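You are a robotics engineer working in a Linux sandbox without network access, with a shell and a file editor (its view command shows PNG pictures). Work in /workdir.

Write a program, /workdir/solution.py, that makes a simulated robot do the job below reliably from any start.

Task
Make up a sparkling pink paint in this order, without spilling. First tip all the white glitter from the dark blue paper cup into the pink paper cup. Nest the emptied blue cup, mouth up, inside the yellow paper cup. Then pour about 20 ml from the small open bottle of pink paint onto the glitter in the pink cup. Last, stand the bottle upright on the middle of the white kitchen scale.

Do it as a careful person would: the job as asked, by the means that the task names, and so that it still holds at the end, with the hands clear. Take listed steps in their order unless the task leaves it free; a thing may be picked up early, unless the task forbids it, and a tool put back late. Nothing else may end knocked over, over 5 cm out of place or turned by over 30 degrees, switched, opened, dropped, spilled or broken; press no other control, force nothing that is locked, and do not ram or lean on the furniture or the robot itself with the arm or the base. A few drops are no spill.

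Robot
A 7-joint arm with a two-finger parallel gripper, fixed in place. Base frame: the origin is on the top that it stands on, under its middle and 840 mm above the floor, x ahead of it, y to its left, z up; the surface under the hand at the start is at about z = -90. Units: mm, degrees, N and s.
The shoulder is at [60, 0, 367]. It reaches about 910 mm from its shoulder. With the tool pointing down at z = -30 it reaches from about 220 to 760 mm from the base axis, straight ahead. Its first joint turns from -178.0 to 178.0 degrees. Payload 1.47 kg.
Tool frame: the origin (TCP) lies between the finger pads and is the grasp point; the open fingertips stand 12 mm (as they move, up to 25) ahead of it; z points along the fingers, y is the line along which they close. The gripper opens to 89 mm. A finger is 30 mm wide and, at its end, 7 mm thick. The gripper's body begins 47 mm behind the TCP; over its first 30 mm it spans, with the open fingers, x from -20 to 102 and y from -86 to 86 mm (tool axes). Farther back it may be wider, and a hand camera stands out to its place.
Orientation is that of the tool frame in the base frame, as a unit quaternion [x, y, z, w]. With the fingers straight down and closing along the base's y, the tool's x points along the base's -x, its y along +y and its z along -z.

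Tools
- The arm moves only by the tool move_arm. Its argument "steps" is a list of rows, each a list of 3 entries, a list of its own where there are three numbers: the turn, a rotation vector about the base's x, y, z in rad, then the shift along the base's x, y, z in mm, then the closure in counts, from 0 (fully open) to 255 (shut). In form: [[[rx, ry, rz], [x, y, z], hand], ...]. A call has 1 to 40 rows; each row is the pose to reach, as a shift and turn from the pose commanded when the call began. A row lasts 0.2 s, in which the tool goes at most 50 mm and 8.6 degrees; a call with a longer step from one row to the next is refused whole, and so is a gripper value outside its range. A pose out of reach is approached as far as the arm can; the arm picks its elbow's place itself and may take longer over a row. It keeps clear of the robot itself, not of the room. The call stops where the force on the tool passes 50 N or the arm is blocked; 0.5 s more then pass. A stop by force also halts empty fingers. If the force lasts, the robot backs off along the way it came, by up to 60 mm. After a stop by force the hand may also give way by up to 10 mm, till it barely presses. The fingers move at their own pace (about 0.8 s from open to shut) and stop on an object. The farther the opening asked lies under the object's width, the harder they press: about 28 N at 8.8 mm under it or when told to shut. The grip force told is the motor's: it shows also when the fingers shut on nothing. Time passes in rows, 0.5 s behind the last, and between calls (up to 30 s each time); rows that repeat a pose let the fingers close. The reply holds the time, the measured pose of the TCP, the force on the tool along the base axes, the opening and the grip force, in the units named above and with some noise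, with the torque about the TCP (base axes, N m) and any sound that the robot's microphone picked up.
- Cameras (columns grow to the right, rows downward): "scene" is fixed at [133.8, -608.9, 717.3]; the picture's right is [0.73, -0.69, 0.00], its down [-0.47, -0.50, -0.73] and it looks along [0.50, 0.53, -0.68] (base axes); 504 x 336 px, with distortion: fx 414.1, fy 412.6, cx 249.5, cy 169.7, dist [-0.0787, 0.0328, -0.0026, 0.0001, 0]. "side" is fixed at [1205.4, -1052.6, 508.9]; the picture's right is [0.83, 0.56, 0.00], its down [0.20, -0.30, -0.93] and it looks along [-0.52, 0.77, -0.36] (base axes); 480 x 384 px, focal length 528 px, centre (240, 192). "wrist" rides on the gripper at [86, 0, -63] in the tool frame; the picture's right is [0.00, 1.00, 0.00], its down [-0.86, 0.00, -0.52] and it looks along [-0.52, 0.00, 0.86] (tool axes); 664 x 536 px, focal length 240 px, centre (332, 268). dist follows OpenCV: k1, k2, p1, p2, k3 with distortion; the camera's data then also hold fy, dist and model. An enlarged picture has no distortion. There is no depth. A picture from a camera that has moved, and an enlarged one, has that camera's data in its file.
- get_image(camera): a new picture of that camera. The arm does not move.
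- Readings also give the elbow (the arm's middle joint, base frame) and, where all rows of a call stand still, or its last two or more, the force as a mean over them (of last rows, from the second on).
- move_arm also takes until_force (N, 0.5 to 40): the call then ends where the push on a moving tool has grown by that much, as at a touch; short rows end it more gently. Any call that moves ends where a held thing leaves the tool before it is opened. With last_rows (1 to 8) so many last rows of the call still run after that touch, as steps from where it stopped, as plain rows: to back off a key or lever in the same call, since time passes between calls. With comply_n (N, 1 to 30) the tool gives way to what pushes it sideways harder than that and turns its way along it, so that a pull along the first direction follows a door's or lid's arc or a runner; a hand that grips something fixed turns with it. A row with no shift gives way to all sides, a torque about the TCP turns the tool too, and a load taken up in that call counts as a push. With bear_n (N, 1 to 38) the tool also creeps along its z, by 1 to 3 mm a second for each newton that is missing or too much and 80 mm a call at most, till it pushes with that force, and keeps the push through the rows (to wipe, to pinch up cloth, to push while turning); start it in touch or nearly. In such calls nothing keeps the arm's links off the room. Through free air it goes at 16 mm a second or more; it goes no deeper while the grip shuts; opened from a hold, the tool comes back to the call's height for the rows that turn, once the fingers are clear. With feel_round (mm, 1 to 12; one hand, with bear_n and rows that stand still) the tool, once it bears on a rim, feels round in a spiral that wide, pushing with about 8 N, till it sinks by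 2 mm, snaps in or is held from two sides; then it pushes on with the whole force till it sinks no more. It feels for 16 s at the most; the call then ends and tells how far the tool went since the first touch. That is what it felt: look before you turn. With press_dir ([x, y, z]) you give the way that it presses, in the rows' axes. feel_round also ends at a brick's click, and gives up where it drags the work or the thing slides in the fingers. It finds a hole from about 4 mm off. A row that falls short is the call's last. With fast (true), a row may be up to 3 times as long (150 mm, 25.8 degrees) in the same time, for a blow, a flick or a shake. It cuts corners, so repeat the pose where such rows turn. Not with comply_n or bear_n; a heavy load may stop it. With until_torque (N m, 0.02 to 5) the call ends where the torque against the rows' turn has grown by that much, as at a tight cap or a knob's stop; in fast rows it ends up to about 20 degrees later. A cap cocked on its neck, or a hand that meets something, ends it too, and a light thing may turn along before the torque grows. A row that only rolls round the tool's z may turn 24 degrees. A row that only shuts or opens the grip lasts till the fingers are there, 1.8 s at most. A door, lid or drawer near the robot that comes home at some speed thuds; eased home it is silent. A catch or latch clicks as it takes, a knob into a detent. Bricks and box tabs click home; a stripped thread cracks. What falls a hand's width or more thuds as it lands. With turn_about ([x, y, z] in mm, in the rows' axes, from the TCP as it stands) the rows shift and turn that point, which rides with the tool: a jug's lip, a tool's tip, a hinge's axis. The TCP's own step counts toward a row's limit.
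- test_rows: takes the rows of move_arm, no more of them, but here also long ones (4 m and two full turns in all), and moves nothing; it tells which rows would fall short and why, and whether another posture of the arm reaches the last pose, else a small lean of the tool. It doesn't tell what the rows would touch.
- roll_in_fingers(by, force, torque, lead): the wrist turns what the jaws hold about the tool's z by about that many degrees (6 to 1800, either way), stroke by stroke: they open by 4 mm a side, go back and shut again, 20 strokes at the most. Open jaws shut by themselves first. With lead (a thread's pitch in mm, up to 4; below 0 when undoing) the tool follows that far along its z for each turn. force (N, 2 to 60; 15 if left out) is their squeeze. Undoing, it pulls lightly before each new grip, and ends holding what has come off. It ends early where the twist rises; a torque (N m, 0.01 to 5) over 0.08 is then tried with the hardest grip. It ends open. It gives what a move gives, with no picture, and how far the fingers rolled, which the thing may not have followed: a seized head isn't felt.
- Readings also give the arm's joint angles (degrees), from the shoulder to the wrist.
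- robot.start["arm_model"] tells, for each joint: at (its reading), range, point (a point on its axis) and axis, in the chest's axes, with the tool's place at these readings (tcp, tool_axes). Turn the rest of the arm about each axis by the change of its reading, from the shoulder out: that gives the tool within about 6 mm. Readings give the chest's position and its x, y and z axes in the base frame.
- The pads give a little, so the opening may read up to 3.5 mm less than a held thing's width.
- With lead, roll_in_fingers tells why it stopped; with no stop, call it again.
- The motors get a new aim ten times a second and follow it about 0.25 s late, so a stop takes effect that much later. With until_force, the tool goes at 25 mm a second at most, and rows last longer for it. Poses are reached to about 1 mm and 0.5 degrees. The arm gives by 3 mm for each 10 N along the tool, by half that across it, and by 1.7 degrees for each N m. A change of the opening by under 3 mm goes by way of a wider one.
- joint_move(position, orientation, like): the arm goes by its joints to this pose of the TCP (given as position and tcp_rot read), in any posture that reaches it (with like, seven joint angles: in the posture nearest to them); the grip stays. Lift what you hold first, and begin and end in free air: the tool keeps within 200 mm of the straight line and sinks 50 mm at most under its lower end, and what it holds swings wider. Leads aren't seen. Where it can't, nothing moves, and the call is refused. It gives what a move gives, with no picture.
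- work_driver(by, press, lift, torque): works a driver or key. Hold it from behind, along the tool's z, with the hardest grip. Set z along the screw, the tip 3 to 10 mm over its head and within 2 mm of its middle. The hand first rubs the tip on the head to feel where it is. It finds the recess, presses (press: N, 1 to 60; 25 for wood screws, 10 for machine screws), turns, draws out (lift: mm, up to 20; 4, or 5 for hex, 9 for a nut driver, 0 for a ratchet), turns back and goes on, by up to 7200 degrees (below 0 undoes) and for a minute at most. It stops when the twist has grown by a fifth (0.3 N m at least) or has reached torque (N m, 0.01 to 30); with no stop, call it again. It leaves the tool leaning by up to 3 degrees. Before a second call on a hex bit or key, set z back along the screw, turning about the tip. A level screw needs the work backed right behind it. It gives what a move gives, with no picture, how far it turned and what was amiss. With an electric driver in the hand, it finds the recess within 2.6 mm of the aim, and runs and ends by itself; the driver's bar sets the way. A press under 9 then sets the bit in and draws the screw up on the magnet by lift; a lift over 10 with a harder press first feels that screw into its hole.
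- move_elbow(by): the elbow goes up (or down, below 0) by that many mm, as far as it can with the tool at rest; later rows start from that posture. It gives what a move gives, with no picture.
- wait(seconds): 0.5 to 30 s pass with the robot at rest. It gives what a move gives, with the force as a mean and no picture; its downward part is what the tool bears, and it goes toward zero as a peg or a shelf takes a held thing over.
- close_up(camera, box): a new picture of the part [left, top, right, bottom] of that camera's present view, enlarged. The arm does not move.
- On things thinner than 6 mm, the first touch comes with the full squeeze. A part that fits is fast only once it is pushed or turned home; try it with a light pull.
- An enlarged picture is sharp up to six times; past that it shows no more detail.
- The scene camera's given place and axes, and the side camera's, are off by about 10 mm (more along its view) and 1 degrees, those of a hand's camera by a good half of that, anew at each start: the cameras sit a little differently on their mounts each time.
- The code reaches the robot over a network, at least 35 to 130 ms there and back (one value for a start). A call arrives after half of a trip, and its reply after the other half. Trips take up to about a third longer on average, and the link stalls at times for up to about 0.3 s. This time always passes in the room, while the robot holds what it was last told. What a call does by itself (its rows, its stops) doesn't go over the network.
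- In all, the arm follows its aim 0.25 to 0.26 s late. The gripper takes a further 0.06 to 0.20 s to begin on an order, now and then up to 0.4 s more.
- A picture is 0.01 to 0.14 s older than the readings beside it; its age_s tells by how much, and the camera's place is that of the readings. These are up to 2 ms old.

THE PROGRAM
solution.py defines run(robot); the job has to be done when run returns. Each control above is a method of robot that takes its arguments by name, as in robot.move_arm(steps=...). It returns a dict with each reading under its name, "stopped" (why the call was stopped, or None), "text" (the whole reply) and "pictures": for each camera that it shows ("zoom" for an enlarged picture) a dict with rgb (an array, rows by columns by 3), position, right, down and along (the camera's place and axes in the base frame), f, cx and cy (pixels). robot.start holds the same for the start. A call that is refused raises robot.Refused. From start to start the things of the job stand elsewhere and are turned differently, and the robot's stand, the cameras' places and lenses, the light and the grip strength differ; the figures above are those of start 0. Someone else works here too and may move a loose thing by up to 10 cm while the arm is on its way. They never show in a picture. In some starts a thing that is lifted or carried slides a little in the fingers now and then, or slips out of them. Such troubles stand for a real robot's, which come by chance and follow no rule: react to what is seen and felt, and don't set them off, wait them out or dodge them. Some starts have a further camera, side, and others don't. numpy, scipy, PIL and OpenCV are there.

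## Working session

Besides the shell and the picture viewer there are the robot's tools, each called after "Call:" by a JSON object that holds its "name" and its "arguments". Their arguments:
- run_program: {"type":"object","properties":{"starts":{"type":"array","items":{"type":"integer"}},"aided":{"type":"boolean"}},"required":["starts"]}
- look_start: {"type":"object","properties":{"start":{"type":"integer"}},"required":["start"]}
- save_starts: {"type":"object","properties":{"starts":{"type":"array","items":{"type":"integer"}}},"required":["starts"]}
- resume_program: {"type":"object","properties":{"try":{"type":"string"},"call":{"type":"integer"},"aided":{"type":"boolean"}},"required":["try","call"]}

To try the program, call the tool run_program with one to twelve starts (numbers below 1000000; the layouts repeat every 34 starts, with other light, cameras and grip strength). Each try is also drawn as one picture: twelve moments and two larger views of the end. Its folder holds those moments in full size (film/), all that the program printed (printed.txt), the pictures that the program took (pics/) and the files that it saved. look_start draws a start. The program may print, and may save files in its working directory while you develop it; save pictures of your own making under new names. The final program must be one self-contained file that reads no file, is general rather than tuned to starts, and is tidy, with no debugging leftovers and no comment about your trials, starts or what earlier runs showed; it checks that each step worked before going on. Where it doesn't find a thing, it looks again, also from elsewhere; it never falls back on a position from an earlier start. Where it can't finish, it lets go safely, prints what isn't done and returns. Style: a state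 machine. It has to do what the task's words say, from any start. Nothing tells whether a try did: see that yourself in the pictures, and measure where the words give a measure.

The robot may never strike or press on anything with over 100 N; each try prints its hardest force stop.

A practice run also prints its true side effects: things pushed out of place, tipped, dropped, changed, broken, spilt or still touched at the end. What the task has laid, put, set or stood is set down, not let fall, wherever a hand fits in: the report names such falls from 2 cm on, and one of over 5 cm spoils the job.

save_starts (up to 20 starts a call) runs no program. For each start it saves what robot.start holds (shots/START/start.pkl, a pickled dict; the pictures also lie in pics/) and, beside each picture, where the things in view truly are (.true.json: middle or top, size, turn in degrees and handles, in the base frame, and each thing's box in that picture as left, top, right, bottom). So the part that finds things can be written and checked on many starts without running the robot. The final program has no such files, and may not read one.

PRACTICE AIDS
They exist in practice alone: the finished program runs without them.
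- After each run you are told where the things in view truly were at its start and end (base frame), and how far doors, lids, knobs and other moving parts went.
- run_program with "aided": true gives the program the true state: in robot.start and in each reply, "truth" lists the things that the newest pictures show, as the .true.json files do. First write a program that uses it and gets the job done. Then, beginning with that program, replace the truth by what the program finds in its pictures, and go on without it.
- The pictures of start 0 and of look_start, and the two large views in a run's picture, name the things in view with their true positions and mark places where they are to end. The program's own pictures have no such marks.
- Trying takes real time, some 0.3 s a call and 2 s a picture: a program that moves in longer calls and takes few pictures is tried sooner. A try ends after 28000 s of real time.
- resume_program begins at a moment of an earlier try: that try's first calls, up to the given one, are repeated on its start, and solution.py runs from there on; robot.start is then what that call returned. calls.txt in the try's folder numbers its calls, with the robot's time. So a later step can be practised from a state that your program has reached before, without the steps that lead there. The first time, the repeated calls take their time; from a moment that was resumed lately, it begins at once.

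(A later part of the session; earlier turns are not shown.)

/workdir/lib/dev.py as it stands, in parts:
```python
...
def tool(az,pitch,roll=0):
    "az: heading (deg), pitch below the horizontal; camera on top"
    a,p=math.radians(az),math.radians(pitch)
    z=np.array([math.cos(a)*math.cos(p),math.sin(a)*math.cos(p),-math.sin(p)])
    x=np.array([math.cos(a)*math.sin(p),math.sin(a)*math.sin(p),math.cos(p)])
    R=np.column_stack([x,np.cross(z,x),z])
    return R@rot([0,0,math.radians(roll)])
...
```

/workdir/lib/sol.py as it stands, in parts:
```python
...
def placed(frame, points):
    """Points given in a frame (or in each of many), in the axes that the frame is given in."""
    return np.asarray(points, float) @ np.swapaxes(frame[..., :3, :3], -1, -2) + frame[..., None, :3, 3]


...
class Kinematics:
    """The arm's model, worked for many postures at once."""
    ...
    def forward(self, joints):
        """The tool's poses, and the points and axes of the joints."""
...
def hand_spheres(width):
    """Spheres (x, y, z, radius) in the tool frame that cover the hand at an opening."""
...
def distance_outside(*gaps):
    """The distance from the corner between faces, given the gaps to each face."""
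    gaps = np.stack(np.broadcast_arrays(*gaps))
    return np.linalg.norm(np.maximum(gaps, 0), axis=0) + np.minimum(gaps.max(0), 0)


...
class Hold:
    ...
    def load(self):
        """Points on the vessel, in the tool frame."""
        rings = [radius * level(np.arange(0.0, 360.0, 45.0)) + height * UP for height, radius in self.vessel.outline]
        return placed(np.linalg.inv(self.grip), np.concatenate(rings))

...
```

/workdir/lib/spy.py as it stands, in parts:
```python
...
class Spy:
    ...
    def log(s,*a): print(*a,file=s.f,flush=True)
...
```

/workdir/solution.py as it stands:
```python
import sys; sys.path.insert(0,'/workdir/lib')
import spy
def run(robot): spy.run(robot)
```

```bash
cd /workdir; grep -v refine_slide runs/024_start13/log.txt | sed -n '/check_paint/,$p' | cut -c1-210 | head -90
```

```text
 88 check_paint/locate/look      move4 t=152.8 p=[208.7, 512.8, 78.4] F=[0.5, -0.4, -0.8] w=32.4 g=22.7 q=[71, 41, 3, 138, 2, -41, -3]  
        truth: bottle[209, 514, 73, 0]
 89 check_paint/locate/look      PIC wrist wrist
      [update] blue[203.8 764.1] pink[241.9 623.4]
 90 check_paint/enlarged         PIC zoom wrist
      [paint_volume] 19.599999999999998
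PRINT The pink cup holds 19.6 ml of paint.
      [costs] best 0.6 of 40/99 
 91 stand_bottle/locate/look     move6 t=155.1 p=[97.7, 379.0, 118.9] F=[-1.6, 0.5, -0.2] w=32.4 g=22.5 q=[102, 30, 13, 156, 65, -50, 2]  {'out of reach, approached as far as the arm can': "row 5 (row 5: the ar
        truth: bottle[98, 380, 114, 0]
PRINT STAND_BOTTLE: the arm fell short of its aim
 92 recover/check_hold           PIC wrist wrist
      [find_slide] [ 0.   0.7 -0.7 -0.1]
      [check_hold] HOLDERR [ 0.6 -0.1 -0.9] tilt 0 vs 0
      [costs] best 0.6 of 45/99 
 93 stand_bottle/locate/look     move2 t=156.5 p=[97.8, 378.0, 118.6] F=[0.3, 0.1, -0.9] w=32.4 g=22.8 q=[102, 30, 14, 156, 65, -50, 2]  {'out of reach, approached as far as the arm can': "row 1 (row 1: the arm
        truth: bottle[98, 378, 114, 0]
PRINT STAND_BOTTLE: the arm fell short of its aim
 94 recover/check_hold           PIC wrist wrist
      [find_slide] [-0.   0.8 -0.7  0. ]
      [check_hold] HOLDERR [-0.2 -0.7 -0.6] tilt 0 vs 0
      [costs] best 0.6 of 43/99 
 95 stand_bottle/locate/look     move2 t=157.8 p=[97.9, 378.1, 118.6] F=[-0.3, -0.5, 0.1] w=32.4 g=22.9 q=[102, 30, 14, 156, 65, -50, 2]  {'out of reach, approached as far as the arm can': "row 1 (row 1: the ar
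        truth: bottle[98, 379, 114, 0]
PRINT STAND_BOTTLE: the arm fell short of its aim
 96 recover/check_hold           PIC wrist wrist
      [find_slide] [-0.   0.9 -0.6  0.1]
      [check_hold] HOLDERR [ 0.4  0.  -0.6] tilt 0 vs 0
      [costs] best 0.0 of 49/99 
 97 recover/set_down/look        move10 t=160.9 p=[422.3, 565.2, 100.1] F=[-0.3, 0.9, -0.3] w=32.4 g=22.9 q=[55, 48, 4, 110, 8, -20, -9]  
        truth: bottle[423, 566, 95, 0]
 98 recover/set_down/look        PIC wrist wrist
      [update] blue[225.2 741.6] pink[242.  623.2]
      [costs] best 0.0 of 5/11 57.0
 99 recover/set_down/hover       move4 t=162.7 p=[485.5, 664.0, 45.7] F=[-0.2, 0.1, 0.4] w=32.4 g=22.6 q=[59, 73, -1, 69, 9, -4, -7]  
        truth: bottle[486, 665, 41, 0]
100 recover/set_down/hover/check_hold PIC wrist wrist
      [find_slide] [ 0.4 -0.1 -0.   0.7]
      [check_hold] HOLDERR [ 0.5 -1.7 -0.7] tilt 0 vs 0
101 recover/set_down/lower       move5 t=164.9 p=[487.3, 664.9, -24.5] F=[0.3, 0.2, -1.4] w=32.4 g=22.6 q=[58, 87, 0, 54, 8, -3, -7]  
        truth: bottle[488, 665, -30, 0]
102 recover/set_down/lower       move7 t=167.0 p=[487.6, 665.9, -40.7] F=[-0.5, 0.5, 0.6] w=32.4 g=23.2 q=[58, 92, 0, 48, 7, -2, -7] stopped in row 7: the force on the tool changed by as much as was asked; the 
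        truth: bottle[488, 666, -46, 0]
      [lower] 0.4
103 recover/set_down/let_go/set_fingers move1 t=168.4 p=[487.3, 665.0, -40.6] F=[0.4, 0.6, -0.2] w=60.2 g=0.0 q=[58, 91, 0, 49, 7, -2, -7]  
104 recover/set_down/rise        move6 t=170.4 p=[487.0, 663.4, 90.1] F=[-0.1, 0.5, -0.4] w=60.2 g=0.0 q=[58, 66, 0, 74, 8, -2, -7]  
105 recover/reset_posture        move7 t=172.5 p=[255.2, 525.2, 170.0] F=[-0.8, 1.3, -0.1] w=60.2 g=0.0 q=[88, 26, -11, 137, 26, -24, -5]  
106 recover/reset_posture/straighten join t=174.0 p=[255.9, 524.7, 169.7] F=[0.1, -0.3, -0.7] w=60.2 g=0.2 q=[69, 26, 1, 140, 0, -32, -1]  
107 take_bottle/take/reset_posture move1 t=174.8 p=[256.1, 524.7, 169.8] F=[0.5, -0.1, -0.3] w=60.2 g=0.0 q=[69, 26, 1, 140, 0, -32, -1]  
108 take_bottle/take/reset_posture/straighten join t=175.6 p=[256.1, 524.7, 169.9] F=[0.3, -0.7, 0.2] w=60.2 g=0.0 q=[69, 26, 1, 140, 0, -32, -1]  
109 take_bottle/take/set_fingers move1 t=176.4 p=[256.1, 524.7, 169.8] F=[-0.4, -1.7, -0.6] w=60.2 g=0.0 q=[69, 26, 1, 140, 0, -32, -1]  
      [costs] best 0.0 of 73/99 
110 take_bottle/take/surround/locate/look move6 t=178.4 p=[430.9, 585.0, 64.6] F=[0.6, 0.2, 0.6] w=60.2 g=0.1 q=[57, 54, 0, 100, -1, -9, 1]  
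111 take_bottle/take/surround/locate/look PIC wrist wrist
      [update] bottle[487.6 667.3] pink[241.8 623.5]
      [best_pitch] 48.0
      [costs] best 0.0 of 25/55 short 0 57.0
112 take_bottle/take/surround    move3 t=183.8 p=[463.2, 629.5, 12.0] F=[-0.3, -0.3, 1.1] w=60.2 g=0.2 q=[57, 72, 0, 80, -1, -14, 1]  
113 take_bottle/take/surround/stays PIC wrist wrist
      [shift] bottle 0.5 [487.4 666.9 -89.1]
114 take_bottle/take/surround    move5 t=185.7 p=[486.5, 665.6, -40.7] F=[-0.4, 0.5, 0.5] w=60.2 g=0.1 q=[57, 91, 0, 49, -1, -3, 1]  
115 take_bottle/take/surround/stays PIC wrist wrist
      [shift] bottle 0.8 [487.  666.2 -89.1]
116 take_bottle/take             move1 t=186.7 p=[486.5, 666.5, -41.4] F=[-0.3, -0.3, -0.4] w=60.2 g=0.1 q=[57, 92, 0, 48, -1, -3, 1]  
117 take_bottle/take/grip/set_fingers move1 t=188.2 p=[486.6, 666.4, -41.5] F=[-1.2, 0.2, -0.7] w=32.7 g=22.8 q=[57, 92, 0, 48, -1, -3, 1]  
        truth: bottle[487, 667, -46, 0]
118 take_bottle/take/grip/wait   wait t=189.3 p=[486.6, 666.4, -41.5] F=[0.1, -0.4, 0.0] w=32.7 g=22.6 q=[57, 92, 0, 48, -1, -3, 1]  
119 take_bottle/take/grip/wait   wait t=190.4 p=[486.6, 666.4, -41.5] F=[-0.1, -0.5, 0.7] w=32.7 g=22.8 q=[57, 92, 0, 48, -1, -3, 1]  
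120 take_bottle/take             move15 t=194.2 p=[489.0, 665.7, 78.1] F=[-0.7, 0.0, -0.1] w=32.7 g=22.6 q=[57, 69, 0, 72, -1, -3, 1]  
        truth: bottle[490, 666, 74, 0]
121 take_bottle/take/check_hold  PIC wrist wrist
      [find_slide] [1.  1.6 0.1 0.8]
      [check_hold] HOLDERR [ 1.6  0.3 -0.5] tilt 0 vs 0
      [costs] best 0.6 of 43/99 
122 stand_bottle/locate/look     move14 t=199.4 p=[78.8, 337.8, 129.0] F=[0.5, -0.8, -0.3] w=32.7 g=22.9 q=[54, 2, 46, 161, -100, 37, 153]  
        truth: bottle[80, 338, 124, 0]
123 stand_bottle/locate/look     PIC wrist wrist
      [update] blue[206.2 766.5] pink[242.  623.6] scale[213.4 457.9]
      [costs] best 0.0 of 6/11 56.0
124 stand_bottle/hover           move6 t=201.7 p=[216.6, 457.5, 59.9] F=[-0.1, -0.4, -0.2] w=32.7 g=22.8 q=[44, 33, 26, 134, -146, 33, 149]  
        truth: bottle[217, 458, 55, 0]
125 stand_bottle/hover/check_hold PIC wrist wrist
      [find_slide] [0.7 1.4 0.1 0.5]
      [check_hold] HOLDERR [ 0.6  0.4 -0.3] tilt 0 vs 0
      [shift] scale 0.3 [213.3 458.2 -89.1]
126 stand_bottle/lower           move5 t=203.7 p=[213.2, 457.7, -9.0] F=[-0.1, 0.6, -0.3] w=32.7 g=23.1 q=[47, 46, 24, 129, -152, 41, 152]  
        truth: bottle[214, 458, -13, 0]
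127 stand_bottle/lower           move9 t=205.8 p=[213.1, 458.2, -23.4] F=[0.5, -0.1, 1.7] w=32.7 g=22.6 q=[47, 49, 24, 128, -153, 42, 152] stopped in row 7: the force on the tool changed by as much as was asked
        truth: bottle[213, 459, -28, 0]
      [lower] 0.1
```

```bash
cd /workdir; sed -n '/take_cup\/take\/grip/,/take_bottle/p' runs/024_start12/log.txt | cut -c1-190 | head -120
```

```text
 25 take_cup/take/grip/set_fingers move1 t=41.1 p=[693.8, 422.5, -23.5] F=[-0.4, 0.4, 1.7] w=53.7 g=3.2 q=[34, 83, 0, 69, 0, -20, 1]  
        truth: cup[695, 424, -54, 0]
 26 take_cup/take/grip/wait      wait t=42.2 p=[693.6, 422.4, -23.6] F=[-1.0, -0.2, 2.5] w=53.7 g=2.7 q=[34, 83, 0, 69, 0, -20, 1]  
 27 take_cup/take/grip/wait      wait t=43.4 p=[693.6, 422.4, -23.6] F=[-1.0, 0.0, 1.8] w=53.7 g=2.8 q=[34, 83, 0, 69, 0, -20, 1]  
        truth: cup[695, 423, -54, 0]
 28 take_cup/take                move15 t=47.0 p=[692.8, 422.9, 94.8] F=[-0.5, -0.1, 0.3] w=53.2 g=2.4 q=[34, 62, 0, 87, 0, -17, 1]  
        truth: cup[694, 424, 64, 0]
 29 take_cup/take/check_hold     PIC wrist wrist
      [refine_slide] [ 0.5  1.7 -3.7 -0.5] e-0.04 shares [30 62]
      [refine_slide] [ 0.8  1.9 -2.8 -0.2] e-0.04 shares [36 67]
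      [find_slide] [ 0.8  1.9 -2.8 -0.2]
      [check_hold] HOLDERR [ 2.1  0.9 -0.6] tilt 0 vs 0
      [costs] best 0.0 of 69/99 
 30 tip_glitter/begin_pour/locate/look move7 t=49.7 p=[428.6, 315.9, 80.2] F=[0.1, 0.1, -0.8] w=53.2 g=2.1 q=[39, 44, 2, 147, 1, -60, -2]  
        truth: cup[431, 315, 47, 6]
 31 tip_glitter/begin_pour/locate/look PIC wrist wrist
      [update] bottle[601.  141.4] pink[521.2 394.1] yellow[298.2 493.5]
 32 tip_glitter/begin_pour/glance/enlarged PIC zoom scene
      [glance] pink [514.3 407.2] vs [521.2 394.1]
      [costs] best 0.2 of 38/264 [11. 20. 40.  0.]
 33 tip_glitter/begin_pour       move3 t=51.9 p=[503.9, 358.3, 76.2] F=[-0.4, -0.4, 0.3] w=53.2 g=2.1 q=[30, 48, 2, 130, -20, -46, -1]  
        truth: cup[507, 356, 42, 9]
 34 tip_glitter/begin_pour/tilt  move13 t=55.1 p=[545.7, 374.4, 64.9] F=[-0.2, -0.2, -0.9] w=53.2 g=1.8 q=[-1, 56, 43, 102, -74, 33, -49]  
        truth: cup[572, 363, 45, 49]
 35 tip_glitter/begin_pour/check_hold PIC wrist wrist
      [refine_slide] [-4.   0.2 -1.7 -8.6] e-0.01 shares [46 26]
      [refine_slide] [-0.3 -1.1 -0.   1.6] e0.01 shares [29 21]
      [find_slide] [-4.   0.2 -1.7 -8.6]
      [check_hold] HOLDERR [-0.7 -3.1 -3. ] tilt 49 vs 47
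      [shift] pink 0.6 [521.8 394.4 -89.3]
      [costs] best 2.1 of 1/1 
 36 tip_glitter/begin_pour/tilt  move4 t=57.1 p=[544.7, 378.8, 62.9] F=[0.8, 1.0, -0.5] w=53.2 g=2.2 q=[5, 54, 39, 102, -80, 38, -41]  
        truth: cup[573, 365, 47, 57]
 37 tip_glitter/tilt             move13 t=60.3 p=[530.3, 390.9, 36.3] F=[-0.4, 0.0, -0.9] w=53.2 g=2.1 q=[20, 54, 28, 113, -140, 56, -10]  
        truth: cup[564, 392, 44, 97]
 38 tip_glitter/tilt             move16 t=64.1 p=[514.0, 391.5, 44.2] F=[-0.6, 0.3, 0.4] w=53.2 g=2.2 q=[36, 68, 20, 111, -149, 101, -2]  
        truth: cup[538, 393, 70, 131]
 39 tip_glitter/wait             wait t=66.8 p=[514.1, 391.7, 44.5] F=[-0.1, -0.3, 0.5] w=53.2 g=1.9 q=[36, 68, 20, 111, -149, 101, -2]  
 40 tip_glitter/end_pour/tilt    move40 t=75.6 p=[512.5, 358.2, 77.2] F=[0.2, 0.1, -0.1] w=52.8 g=2.7 q=[28, 43, -4, 116, -67, -21, 35]  
        truth: cup[514, 350, 44, 9]
 41 tip_glitter/end_pour/tilt    move3 t=77.0 p=[507.0, 360.2, 77.2] F=[0.1, 1.3, 0.1] w=52.8 g=1.8 q=[45, 45, -18, 125, -38, -35, 26]  
        truth: cup[509, 356, 43, 7]
 42 check_glitter/check_hold     PIC wrist wrist
      [refine_slide] [-4.8 -2.  -0.7 -9. ] e-0.03 shares [43 18]
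      [refine_slide] [-0.4  0.3 -1.4 -0.7] e-0.04 shares [45 12]
      [find_slide] None
PRINT CHECK_GLITTER: it is not clear how the blue cup sits in the hand
 43 recover/check_hold           PIC wrist wrist
      [refine_slide] [-0.3 -0.4  1.  -6.1] e-0.05 shares [41 23]
      [refine_slide] [ 0.1  0.1 -0.9 -0.3] e-0.04 shares [42 10]
      [find_slide] None
      [check_hold] HOLDERR [ 1.1 -3.1 -2.7] tilt 7 vs 0
 44 recover/rise                 move1 t=78.6 p=[505.4, 359.7, 91.4] F=[0.0, 0.7, -0.6] w=52.8 g=2.5 q=[44, 42, -17, 127, -40, -34, 27]  
        truth: cup[507, 355, 57, 7]
 45 check_glitter/check_hold     PIC wrist wrist
      [refine_slide] [-4.3 -0.6  0.2 -8.6] e0.03 shares [43 15]
      [refine_slide] [-0.9 -0.2 -1.1 -0.7] e-0.04 shares [42 10]
      [find_slide] None
PRINT CHECK_GLITTER: it is not clear how the blue cup sits in the hand
 46 recover/check_hold           PIC wrist wrist
      [refine_slide] [-4.  -0.7  0.1 -8.4] e0.03 shares [42 18]
      [refine_slide] [-0.7 -0.3 -1.1 -0.9] e-0.04 shares [42 11]
      [find_slide] None
      [check_hold] HOLDERR [ 0.4 -3.  -2.9] tilt 7 vs 0
 47 check_glitter/check_hold     PIC wrist wrist
      [refine_slide] [-4.1 -0.7  0.1 -8.4] e0.03 shares [44 17]
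      [refine_slide] [-0.7 -0.3 -1.1 -0.7] e-0.04 shares [43  9]
      [find_slide] None
PRINT CHECK_GLITTER: it is not clear how the blue cup sits in the hand
 48 recover/check_hold           PIC wrist wrist
      [refine_slide] [-4.1 -0.7  0.  -8.6] e0.03 shares [43 16]
      [refine_slide] [-0.8 -0.3 -1.3 -0.8] e-0.04 shares [42 11]
      [find_slide] None
      [check_hold] HOLDERR [ 0.4 -3.  -2.9] tilt 7 vs 0
      [costs] best 0.0 of 59/99 
 49 recover/set_down/look        move3 t=82.2 p=[590.7, 352.8, 83.8] F=[0.3, -0.8, 0.1] w=52.8 g=1.3 q=[45, 48, -18, 115, -26, -24, 32]  
        truth: cup[591, 349, 50, 7]
 50 recover/set_down/look        PIC wrist wrist
      [update] bottle[598.9 140.7]
      [costs] best 0.0 of 7/11 34.0
 51 recover/set_down/hover       move4 t=84.1 p=[695.6, 423.7, 58.0] F=[-0.3, -0.6, -0.5] w=52.8 g=2.0 q=[30, 67, 0, 77, -30, -4, 27]  
        truth: cup[695, 419, 24, 9]
 52 recover/set_down/hover/check_hold PIC wrist wrist
      [refine_slide] [-11.3  -1.2  -4.7 -17.4] e0.04 shares [39 16]
      [refine_slide] [-1.5 -1.3 -1.3 -0.6] e-0.03 shares [36 22]
      [find_slide] None
      [check_hold] HOLDERR [-0.1 -2.5 -2.5] tilt 9 vs 0
 53 recover/set_down/lower       move5 t=86.9 p=[696.6, 424.5, -9.0] F=[0.2, 0.9, 0.5] w=52.8 g=2.0 q=[31, 78, -1, 67, -28, -6, 27]  
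        truth: cup[697, 420, -42, 9]
 54 recover/set_down/lower       move7 t=88.8 p=[696.7, 424.8, -19.8] F=[1.0, 0.1, -0.1] w=53.1 g=2.4 q=[31, 80, -1, 65, -28, -6, 27] stopped in row 7: the force on the tool changed by as mu
        truth: cup[696, 420, -50, 10]
      [lower] 2.6
 55 recover/set_down/let_go/set_fingers move1 t=90.0 p=[696.3, 424.3, -18.9] F=[-0.9, 0.5, 0.0] w=89.0 g=0.0 q=[31, 80, -2, 65, -28, -6, 27]  
        truth: cup[701, 417, -54, 0]
 56 recover/set_down/rise        move5 t=91.8 p=[696.9, 422.4, 91.1] F=[0.8, 0.7, 0.3] w=89.0 g=0.1 q=[29, 62, 2, 80, -29, -2, 25]  
 57 recover/reset_posture        move5 t=93.5 p=[507.6, 337.1, 169.3] F=[-0.8, 0.1, 1.0] w=89.0 g=0.0 q=[60, 26, -27, 138, -21, -23, 28]  
 58 recover/reset_posture/straighten join t=95.0 p=[507.3, 337.4, 170.1] F=[0.0, 0.6, 0.7] w=89.0 g=0.0 q=[37, 26, 0, 140, 0, -32, 0]  
 59 take_cup/take/reset_posture  move1 t=95.8 p=[507.3, 337.5, 170.1] F=[-0.5, 0.1, -0.4] w=89.0 g=0.0 q=[37, 26, 0, 140, 0, -32, 0]  
 60 take_cup/take/reset_posture/straighten join t=96.7 p=[507.3, 337.5, 170.1] F=[0.5, 0.1, 0.1] w=89.0 g=0.1 q=[37, 26, 0, 140, 0, -32, 0]  
 61 take_cup/take/set_fingers    move1 t=97.5 p=[507.3, 337.5, 170.1] F=[0.2, 0.1, 0.5] w=89.0 g=0.1 q=[37, 26, 0, 140, 0, -32, 0]  
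      [costs] best 0.0 of 72/99 
 62 take_cup/take/surround/locate/look move4 t=99.0 p=[608.5, 364.3, 66.9] F=[0.8, 0.6, 1.2] w=89.0 g=0.1 q=[33, 50, 0, 109, -1, -14, 1]  
 63 take_cup/take/surround/locate/look PIC wrist wrist
      [update] blue[700.1 416.7] pink[521.  394.5]
      [best_pitch] 42.0
      [costs] best 0.0 of 35/55 short 0 33.0
 64 take_cup/take/surround       move3 t=103.6 p=[655.9, 388.8, 19.8] F=[0.4, 0.0, 0.8] w=89.0 g=0.0 q=[33, 68, 0, 93, -1, -29, 1]  
        truth: cup[667, 373, -54, 0]
 65 take_cup/take/surround/stays PIC wrist wrist
      [shift] blue 60.0 [663.7 369.  -89.3]
      [costs] best 0.0 of 87/99 
 66 take_cup/take/surround/locate/look move3 t=105.3 p=[575.4, 313.2, 69.5] F=[1.0, -0.4, 0.4] w=89.0 g=0.0 q=[31, 44, 0, 122, -1, -21, 1]  
        truth: cup[653, 354, -54, 0]
 67 take_cup/take/surround/locate/look PIC wrist wrist
      [update] blue[652.  353.7] bottle[598.7 140.6] scale[417.2 232.5]
      [best_pitch] 42.0
      [costs] best 0.1 of 55/55 short 0 16.0
 68 take_cup/take/surround       move3 t=110.8 p=[603.5, 338.7, 19.6] F=[-0.9, 0.0, 0.0] w=89.0 g=0.0 q=[50, 64, -11, 108, 25, -36, 7]  
 69 take_cup/take/surround/stays PIC wrist wrist
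      [shift] blue 0.0 [651.9 353.7 -89.3]
```

```bash
cd /workdir; grep -h "out of reach" runs/024_start*/log.txt | sed 's/.*q=/q=/' | cut -c1-600; grep -c "" runs/024_start*/log.txt; grep -rh "test_rows" runs/00*/calls.txt | head -3 | cut -c1-300; grep -rl test_rows runs/*/solution.py lib/*.py tools/*.py | head
cat > tools/crop.py <<'E'
import sys
from PIL import Image, ImageDraw
fs=sys.argv[1:]; W=380; cols=min(5,len(fs))
M=Image.new('RGB',(W*cols,W*((len(fs)+cols-1)//cols)))
for k,f in enumerate(fs):
    im=Image.open(f).convert('RGB').crop((222,255,442,475)).resize((W,W),Image.LANCZOS); ImageDraw.Draw(im).text((3,3),f[-22:],fill=(255,255,0)); M.paste(im,((k%cols)*W,(k//cols)*W))
M.save('view/a.png')
E
python3 tools/crop.py runs/024_start12/p0{23,29,31,35,42,43,47,50,52}.png
```

```text
q=[102, 30, 13, 156, 65, -50, 2]  {'out of reach, approached as far as the arm can': "row 5 (row 5: the arm would meet the robot's body; short by 9.0 mm and 1.0 degrees)"}
q=[102, 30, 14, 156, 65, -50, 2]  {'out of reach, approached as far as the arm can': "row 1 (row 1: the arm would meet the robot's body; short by 20.0 mm and 3.0 degrees)"}
q=[102, 30, 14, 156, 65, -50, 2]  {'out of reach, approached as far as the arm can': "row 1 (row 1: the arm would meet the robot's body; short by 23.0 mm and 3.0 degrees)"}
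runs/024_start0/log.txt:234
runs/024_start10/log.txt:237
runs/024_start11/log.txt:233
runs/024_start12/log.txt:328
runs/024_start13/log.txt:315
runs/024_start5/log.txt:236
runs/024_start6/log.txt:238
runs/024_start8/log.txt:229
10 93.4 s test_rows
runs/003_start0/solution.py
runs/016_start6/solution.py
```

View /workdir/view/a.png

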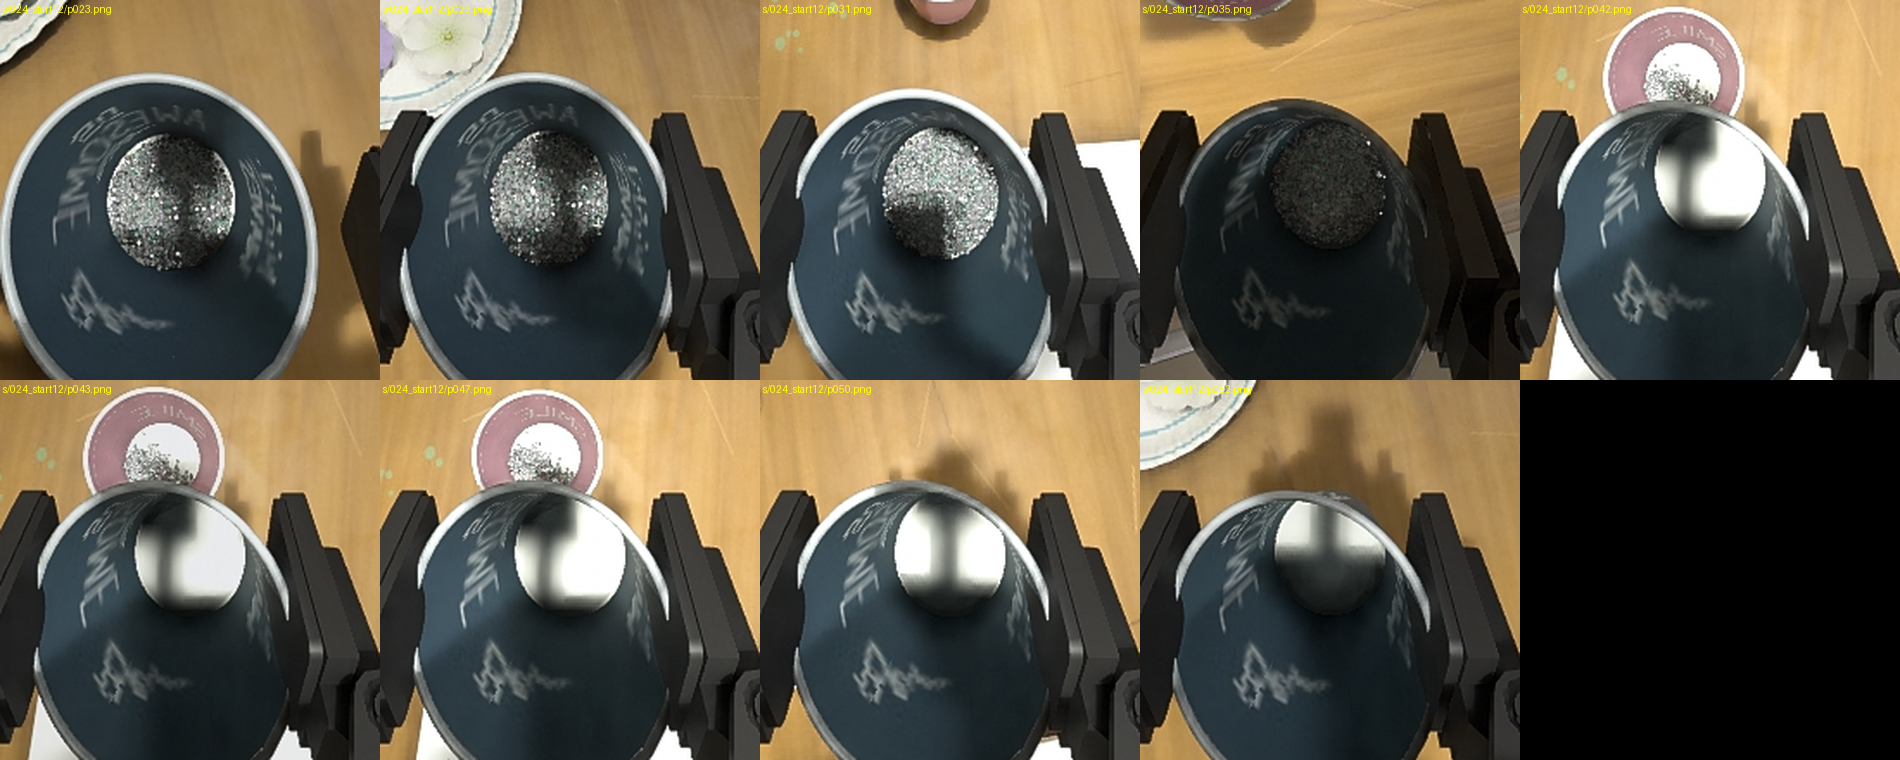

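```bash
cd /workdir; cat > tools/summ.py <<'E'
import sys,re,glob
for d in sorted(glob.glob(f'/workdir/runs/{sys.argv[1]}_start*'),key=lambda d:int(d.split('start')[1])):
    L=open(d+'/log.txt').read().split('\n'); out=[]; n=0; ctx=''
    for l in L:
        m=re.match(r'\s*(\d+) (\S+)',l)
        if m: n,ctx=m.group(1),m.group(2)
        if 'HOLDERR' in l:
            v=[float(x) for x in re.findall(r'-?\d+\.?\d*',l)]
            if max(map(abs,v[:3]))>3 or abs(v[3]-v[4])>2.5: out.append(f"H{n}:{v[:3]}{v[3]:.0f}/{v[4]:.0f}")
        if '[find_slide] None' in l: out.append(f'noslide{n}')
        if '[glance]' in l and 'None' in l: out.append(f'noglance{n}{l.split()[1][0]}')
        if '[shift]' in l:
            s=l.split()[2]
            if s=='None' or float(s)>3.5: out.append(f'shift{n}:{l.split()[1]}={s}')
        if '[grainy' in l: out.append('g'+l.split()[1])
        if '[paint_vol' in l: out.append('ml'+l.split()[1][:4])
        if '[lower]' in l: out.append('low'+l.split()[1])
        if '[costs]' in l and (l.split()[2]=='inf' or float(l.split()[2])>2.5): out.append(f'cost{n}:{l.split()[2]}')
        if '[best_pitch]' in l: out.append('P'+l.split()[1][:2])
        if 'heard' in l: out.append(f'HEARD{n}'+l.split("'heard':")[1][:12])
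        if 'out of reach' in l: out.append(f'REACH{n}')
        if 'left the tool' in l and 'grip' not in l and 'PRINT' not in l: out.append(f'LEFT{n}')
        if l.startswith('PRINT') and not re.search('holds|stands|is done',l): out.append(f'<{n} {l[6:70]}>')
        if 'Traceback' in l: out.append('TRACEBACK')
        if l.startswith('END'): out.append(l[9:])
    print(d.split('/')[-1],*out)
E
python3 tools/summ.py 024; grep -h glance] runs/024_*/log.txt | awk '{$1="";print}' | tr '\n' ';'; grep -n -B3 -A6 test_rows runs/016_start6/solution.py; cat runs/016_start6/printed.txt | cut -c1-700 | head -20
```

```text
024_start0 P42 cost19:10.4 g0.01 g0.293 shift51:yellow=None low0.5 shift55:yellow=None noglance56y P48 ml18.2 shift92:scale=None low0.0 496 s
024_start5 P36 g0.0 g0.323 shift50:yellow=None low-0.5 shift54:yellow=None noglance55y P42 cost64:12.1 ml20.4 shift91:scale=None low0.3 469 s
024_start6 P42 g0.008 g0.265 shift52:yellow=None noglance53y low-0.1 shift56:yellow=None noglance57y P42 ml20.0 shift93:scale=None low-0.1 467 s
024_start8 P42 g0.0 g0.256 noglance49y shift51:yellow=None low-0.2 shift54:yellow=None P42 ml19.1 cost88:8.6 shift90:scale=None low-0.3 497 s
024_start10 P42 g0.001 g0.241 shift52:yellow=None low-0.1 shift56:yellow=None noglance57y P48 ml17.8 shift93:scale=None low0.1 492 s
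024_start11 P42 cost19:3.0 g0.0 g0.288 shift51:yellow=None low-0.8 shift55:yellow=None noglance56y P48 ml20.0 low0.3 518 s
024_start12 P42 H35:[-0.7, -3.1, -3.0]49/47 noslide42 <42 CHECK_GLITTER: it is not clear how the blue cup sits in the hand> noslide43 H43:[1.1, -3.1, -2.7]7/0 noslide45 <45 CHECK_GLITTER: it is not clear how the blue cup sits in the hand> noslide46 H46:[0.4, -3.0, -2.9]7/0 noslide47 <47 CHECK_GLITTER: it is not clear how the blue cup sits in the hand> noslide48 H48:[0.4, -3.0, -2.9]7/0 noslide52 H52:[-0.1, -2.5, -2.5]9/0 low2.6 P42 shift65:blue=60.0 P42 g0.031 g0.264 shift88:yellow=None low0.6 shift92:yellow=None noglance93y P36 ml18.7 shift129:scale=None low1.7 602 s
024_start13 P36 g0.0 g0.241 shift53:yellow=None low-0.4 shift57:yellow=None noglance58y P48 ml19.5 REACH91 <91 STAND_BOTTLE: the arm fell short of its aim> REACH93 <93 STAND_BOTTLE: the arm fell short of its aim> REACH95 <95 STAND_BOTTLE: the arm fell short of its aim> low0.4 P48 low0.1 606 s
 pink [ 605.4 -221.2] vs [ 606.2 -217.1]; yellow [623.9 97. ] vs [623.1 98.3]; yellow [624. 96.9] vs [623.1 98.3]; yellow None vs [623.1 98.3]; pink [ 605.4 -221.2] vs [ 606.2 -217.1]; pink [ 677.5 -121.5] vs [ 662.7 -146.9]; yellow [589.6 186.8] vs [572.5 156.5]; yellow [589.6 186.7] vs [572.5 156.5]; yellow None vs [572.5 156.5]; pink [ 677.5 -121.5] vs [ 663.9 -146.6]; pink [594.8 551.4] vs [595. 528.8]; yellow [383.8 524.4] vs [389.5 500.5]; yellow [383.9 524.3] vs [389.5 500.5]; yellow None vs [389.5 500.5]; pink [594.8 551.3] vs [594.9 528.6]; pink [514.3 407.2] vs [521.2 394.1]; yellow [284.2 508. ] vs [298.3 493.1]; yellow [284.3 507.9] vs [298.3 493.1]; yellow None vs [298.3 493.1]; pink [514.3 407.2] vs [521. 394.2]; pink [263. 625.5] vs [241.8 623.4]; yellow [228.2 757.7] vs [203.5 758.1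]; yellow [226.9 758.1] vs [203.5 758.1]; yellow None vs [203.5 758.1]; pink [262.9 625.5] vs [241.8 623.4]; pink [ 642.5 -127.6] vs [ 624.8 -118. ]; yellow [ 731.3 -235. ] vs [ 716.4 -226.1]; yellow [ 731.1 -235.1] vs [ 716.4 -226.1]; yellow None vs [ 716.4 -226.1]; pink [ 642.6 -127.6] vs [ 624.7 -118.2]; pink [638.1 -12.5] vs [627.2 -12.7]; yellow [631.9 110.7] vs [621.1 109.6]; yellow None vs [621.1 109.6]; yellow None vs [621.1 109.6]; pink [638.1 -12.5] vs [627. -12.7]; pink [ 579.9 -196.5] vs [ 573.8 -191.3]; yellow None vs [437. 52.5]; pink [ 580. -196.5] vs [ 573.6 -190.8];3-    print(s['t'],s['position'],s['grip_width'],[t['centre'] for t in s['truth'] if t['name']=='paper cup'])
4-    for k in range(3):
5-        s=robot.wait(seconds=1); print(s['t'],s['position'],[t['centre'] for t in s['truth'] if t['name']=='paper cup'])
6:    print(robot.test_rows(steps=[[[0,0,0],[0,0,0],0]]).keys())
7-    print(robot.get_image(camera='wrist').keys())
131.6 [625.6, -10.8, -26.4] 89.0 [[746.0, -171.0, -54.0], [689.0, 42.0, -54.0], [620.0, 110.0, -54.0]]
133.2 [625.3, -10.7, -26.0] [[746.0, -171.0, -54.0], [689.0, 42.0, -54.0], [620.0, 110.0, -54.0]]
134.7 [625.3, -10.7, -26.0] [[746.0, -171.0, -54.0], [689.0, 42.0, -54.0], [620.0, 110.0, -54.0]]
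136.3 [625.3, -10.7, -26.0] [[746.0, -171.0, -54.0], [689.0, 42.0, -54.0], [620.0, 110.0, -54.0]]
dict_keys(['stopped', 'text', 'every row is in reach', 'truth', 'pictures'])
dict_keys(['stopped', 'text', 'taken', 'truth', 'pictures'])
```

```bash
cd /workdir; cat > tools/t_body.py <<'E'
import sys,pickle,re,glob; sys.path.insert(0,'/workdir/lib')
import numpy as np, sol as S
np.set_printoptions(precision=0,suppress=True,linewidth=200)
out=[]
for d in glob.glob('runs/02[04]_start*'):
    n=int(d.split('start')[1]); K=S.Kinematics(pickle.load(open(f'shots/{n%34}/start.pkl','rb')))
    for l in open(d+'/log.txt'):
        m=re.search(r'q=(\[.*?\])',l)
        if not m: continue
        q=np.radians([eval(m.group(1))]); tool,links,axes=K.forward(q)
        wrist,forearm,across=links[0,5],axes[0,4],axes[0,5]
        sp=S.hand_spheres(33); pts=np.r_[S.placed(tool[0],sp[:,:3]),[wrist+25*across,wrist-55*across,wrist-55*across-90*forearm]]; rad=np.r_[sp[:,3],46,46,50]
        c=S.distance_outside(np.linalg.norm(pts[:,:2]-S.SHOULDER[:2],axis=1)-70,pts[:,2]-450)-rad
        out.append((c.min(),c.argmin(),pts[c.argmin()],d[5:],l[:30],m.group(1),'REACH' if 'out of reach' in l else ''))
for o in sorted(out,key=lambda o:o[0])[:16]: print('%.0f'%o[0],*o[1:])
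print(len(pts))
E
python3 tools/t_body.py
```

```text
24 21 [185. -64. 209.] 024_start8   9 survey/look                [24, 55, -37, 164, -31, -71, 21] 
27 22 [  63. -143.  220.] 020_start1  57 take_bottle/take/locate/lo [-61, 42, -4, 166, 15, -60, 16] 
28 23 [193.  64. 392.] 020_start7  90 stand_bottle/look          [-15, 16, 43, 165, 92, -46, -5] 
31 21 [206.  22. 239.] 024_start11  97 check_bottle/locate/look   [24, 34, -18, 167, -33, -57, -3] 
32 22 [185.  79. 232.] 020_start3  96 stand_bottle/locate/look   [14, 36, 29, 167, 15, -56, -20] 
32 21 [  41. -147.  234.] 020_start1  97 stand_bottle/locate/look   [-71, 38, -24, 165, -51, -58, -10] 
35 22 [207.  36. 249.] 020_start2  97 stand_bottle/locate/look   [15, 31, 8, 162, 58, -45, 15] 
36 22 [ 58. 152. 268.] 024_start11  89 stand_bottle/locate/look   [87, 25, 4, 162, 87, -44, 10] 
37 23 [ 66. 157. 393.] 024_start12 136 check_bottle/locate/look   [66, 13, 23, 163, 91, -40, -7] 
40 22 [215.  14. 241.] 020_start7  96 stand_bottle/locate/look   [-28, 38, 33, 160, 61, -59, 3] 
42 22 [ -1. 145. 230.] 020_start3  81 stand_bottle/locate/look   [67, 47, 36, 157, 78, -76, 14] 
42 21 [198. -78. 248.] 024_start8  57 check_nest/locate/look     [-58, 33, 17, 166, -38, -38, -33] 
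44 22 [126. 145. 246.] 024_start12 134 check_bottle/locate/look   [58, 32, 14, 160, 60, -46, 10] 
45 21 [219.  27. 254.] 020_start9  49 nest_cup/locate/look       [-2, 28, 3, 167, -27, -47, -14] 
46 21 [ -30. -135.  307.] 020_start1  91 stand_bottle/look          [-84, 12, -36, 169, -101, -42, 0] 
48 21 [ 107. -157.  242.] 024_start8  95 check_bottle/locate/look   [-36, 38, -32, 163, -63, -59, -8] 
24
```

```bash
cd /workdir; cat >> tools/t_body.py <<'E'
for o in out:
    if o[-1]: print('%.0f'%o[0],*o[1:])
K=S.Kinematics(pickle.load(open(f'shots/13/start.pkl','rb')))
for q in ([102,30,13,156,65,-50,2],[54,2,46,161,-100,37,153],[24, 55, -37, 164, -31, -71, 21],[-61, 42, -4, 166, 15, -60, 16],[87, 25, 4, 162, 87, -44, 10]):
    tool,links,axes=K.forward(np.radians([q])); print(q,tool[0,:3,3],tool[0,:3,2]*100,'elbow',links[0,3],'wrist',links[0,5],links[0,6],'across',axes[0,5]*100)
print(np.degrees(K.limits).tolist(), pickle.load(open(f'shots/13/start.pkl','rb'))['chest position'])
E
python3 tools/t_body.py | tail -9; grep -n "joints allow" -r runs/016_start6/*.txt | head -2
```

```text
69 22 [ -4. 174. 251.] 024_start13  91 stand_bottle/locate/look   [102, 30, 13, 156, 65, -50, 2] REACH
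69 22 [ -7. 173. 251.] 024_start13  93 stand_bottle/locate/look   [102, 30, 14, 156, 65, -50, 2] REACH
69 22 [ -7. 173. 251.] 024_start13  95 stand_bottle/locate/look   [102, 30, 14, 156, 65, -50, 2] REACH
[102, 30, 13, 156, 65, -50, 2] [104. 373. 116.] [ 46.  48. -74.] elbow [  9. 184. 595.] wrist [-45. 210. 249.] [ 35. 301. 228.] across [-75.  66.  -4.]
[54, 2, 46, 161, -100, 37, 153] [ 83. 334. 127.] [ 51.  44. -74.] elbow [ 57.  60. 659.] wrist [ 19. 233. 356.] [  7. 269. 238.] across [ 33. -90. -30.]
[24, 55, -37, 164, -31, -71, 21] [377. -30.  38.] [ 50.   8. -86.] elbow [314.  79. 501.] wrist [196. -85. 214.] [301. -42. 167.] across [-44.  88. -18.]
[-61, 42, -4, 166, 15, -60, 16] [ 133. -332.   50.] [ -1. -57. -82.] elbow [ 171. -207.  550.] wrist [ 116. -132.  211.] [ 135. -247.  173.] across [ 96.  22. -17.]
[87, 25, 4, 162, 87, -44, 10] [277. 206. 129.] [ 67.  -4. -74.] elbow [ 65. 171. 610.] wrist [ 55. 207. 261.] [176. 212. 240.] across [ -7.  99. -12.]
[[-175.0, 175.0], [-116.00000000000001, 118.00000000000001], [-175.0, 175.0], [-3.0000000000000004, 181.0], [-175.0, 175.0], [-95.0, 178.0], [-175.0, 175.0]] [-0.0, -0.0, 367.0]
```

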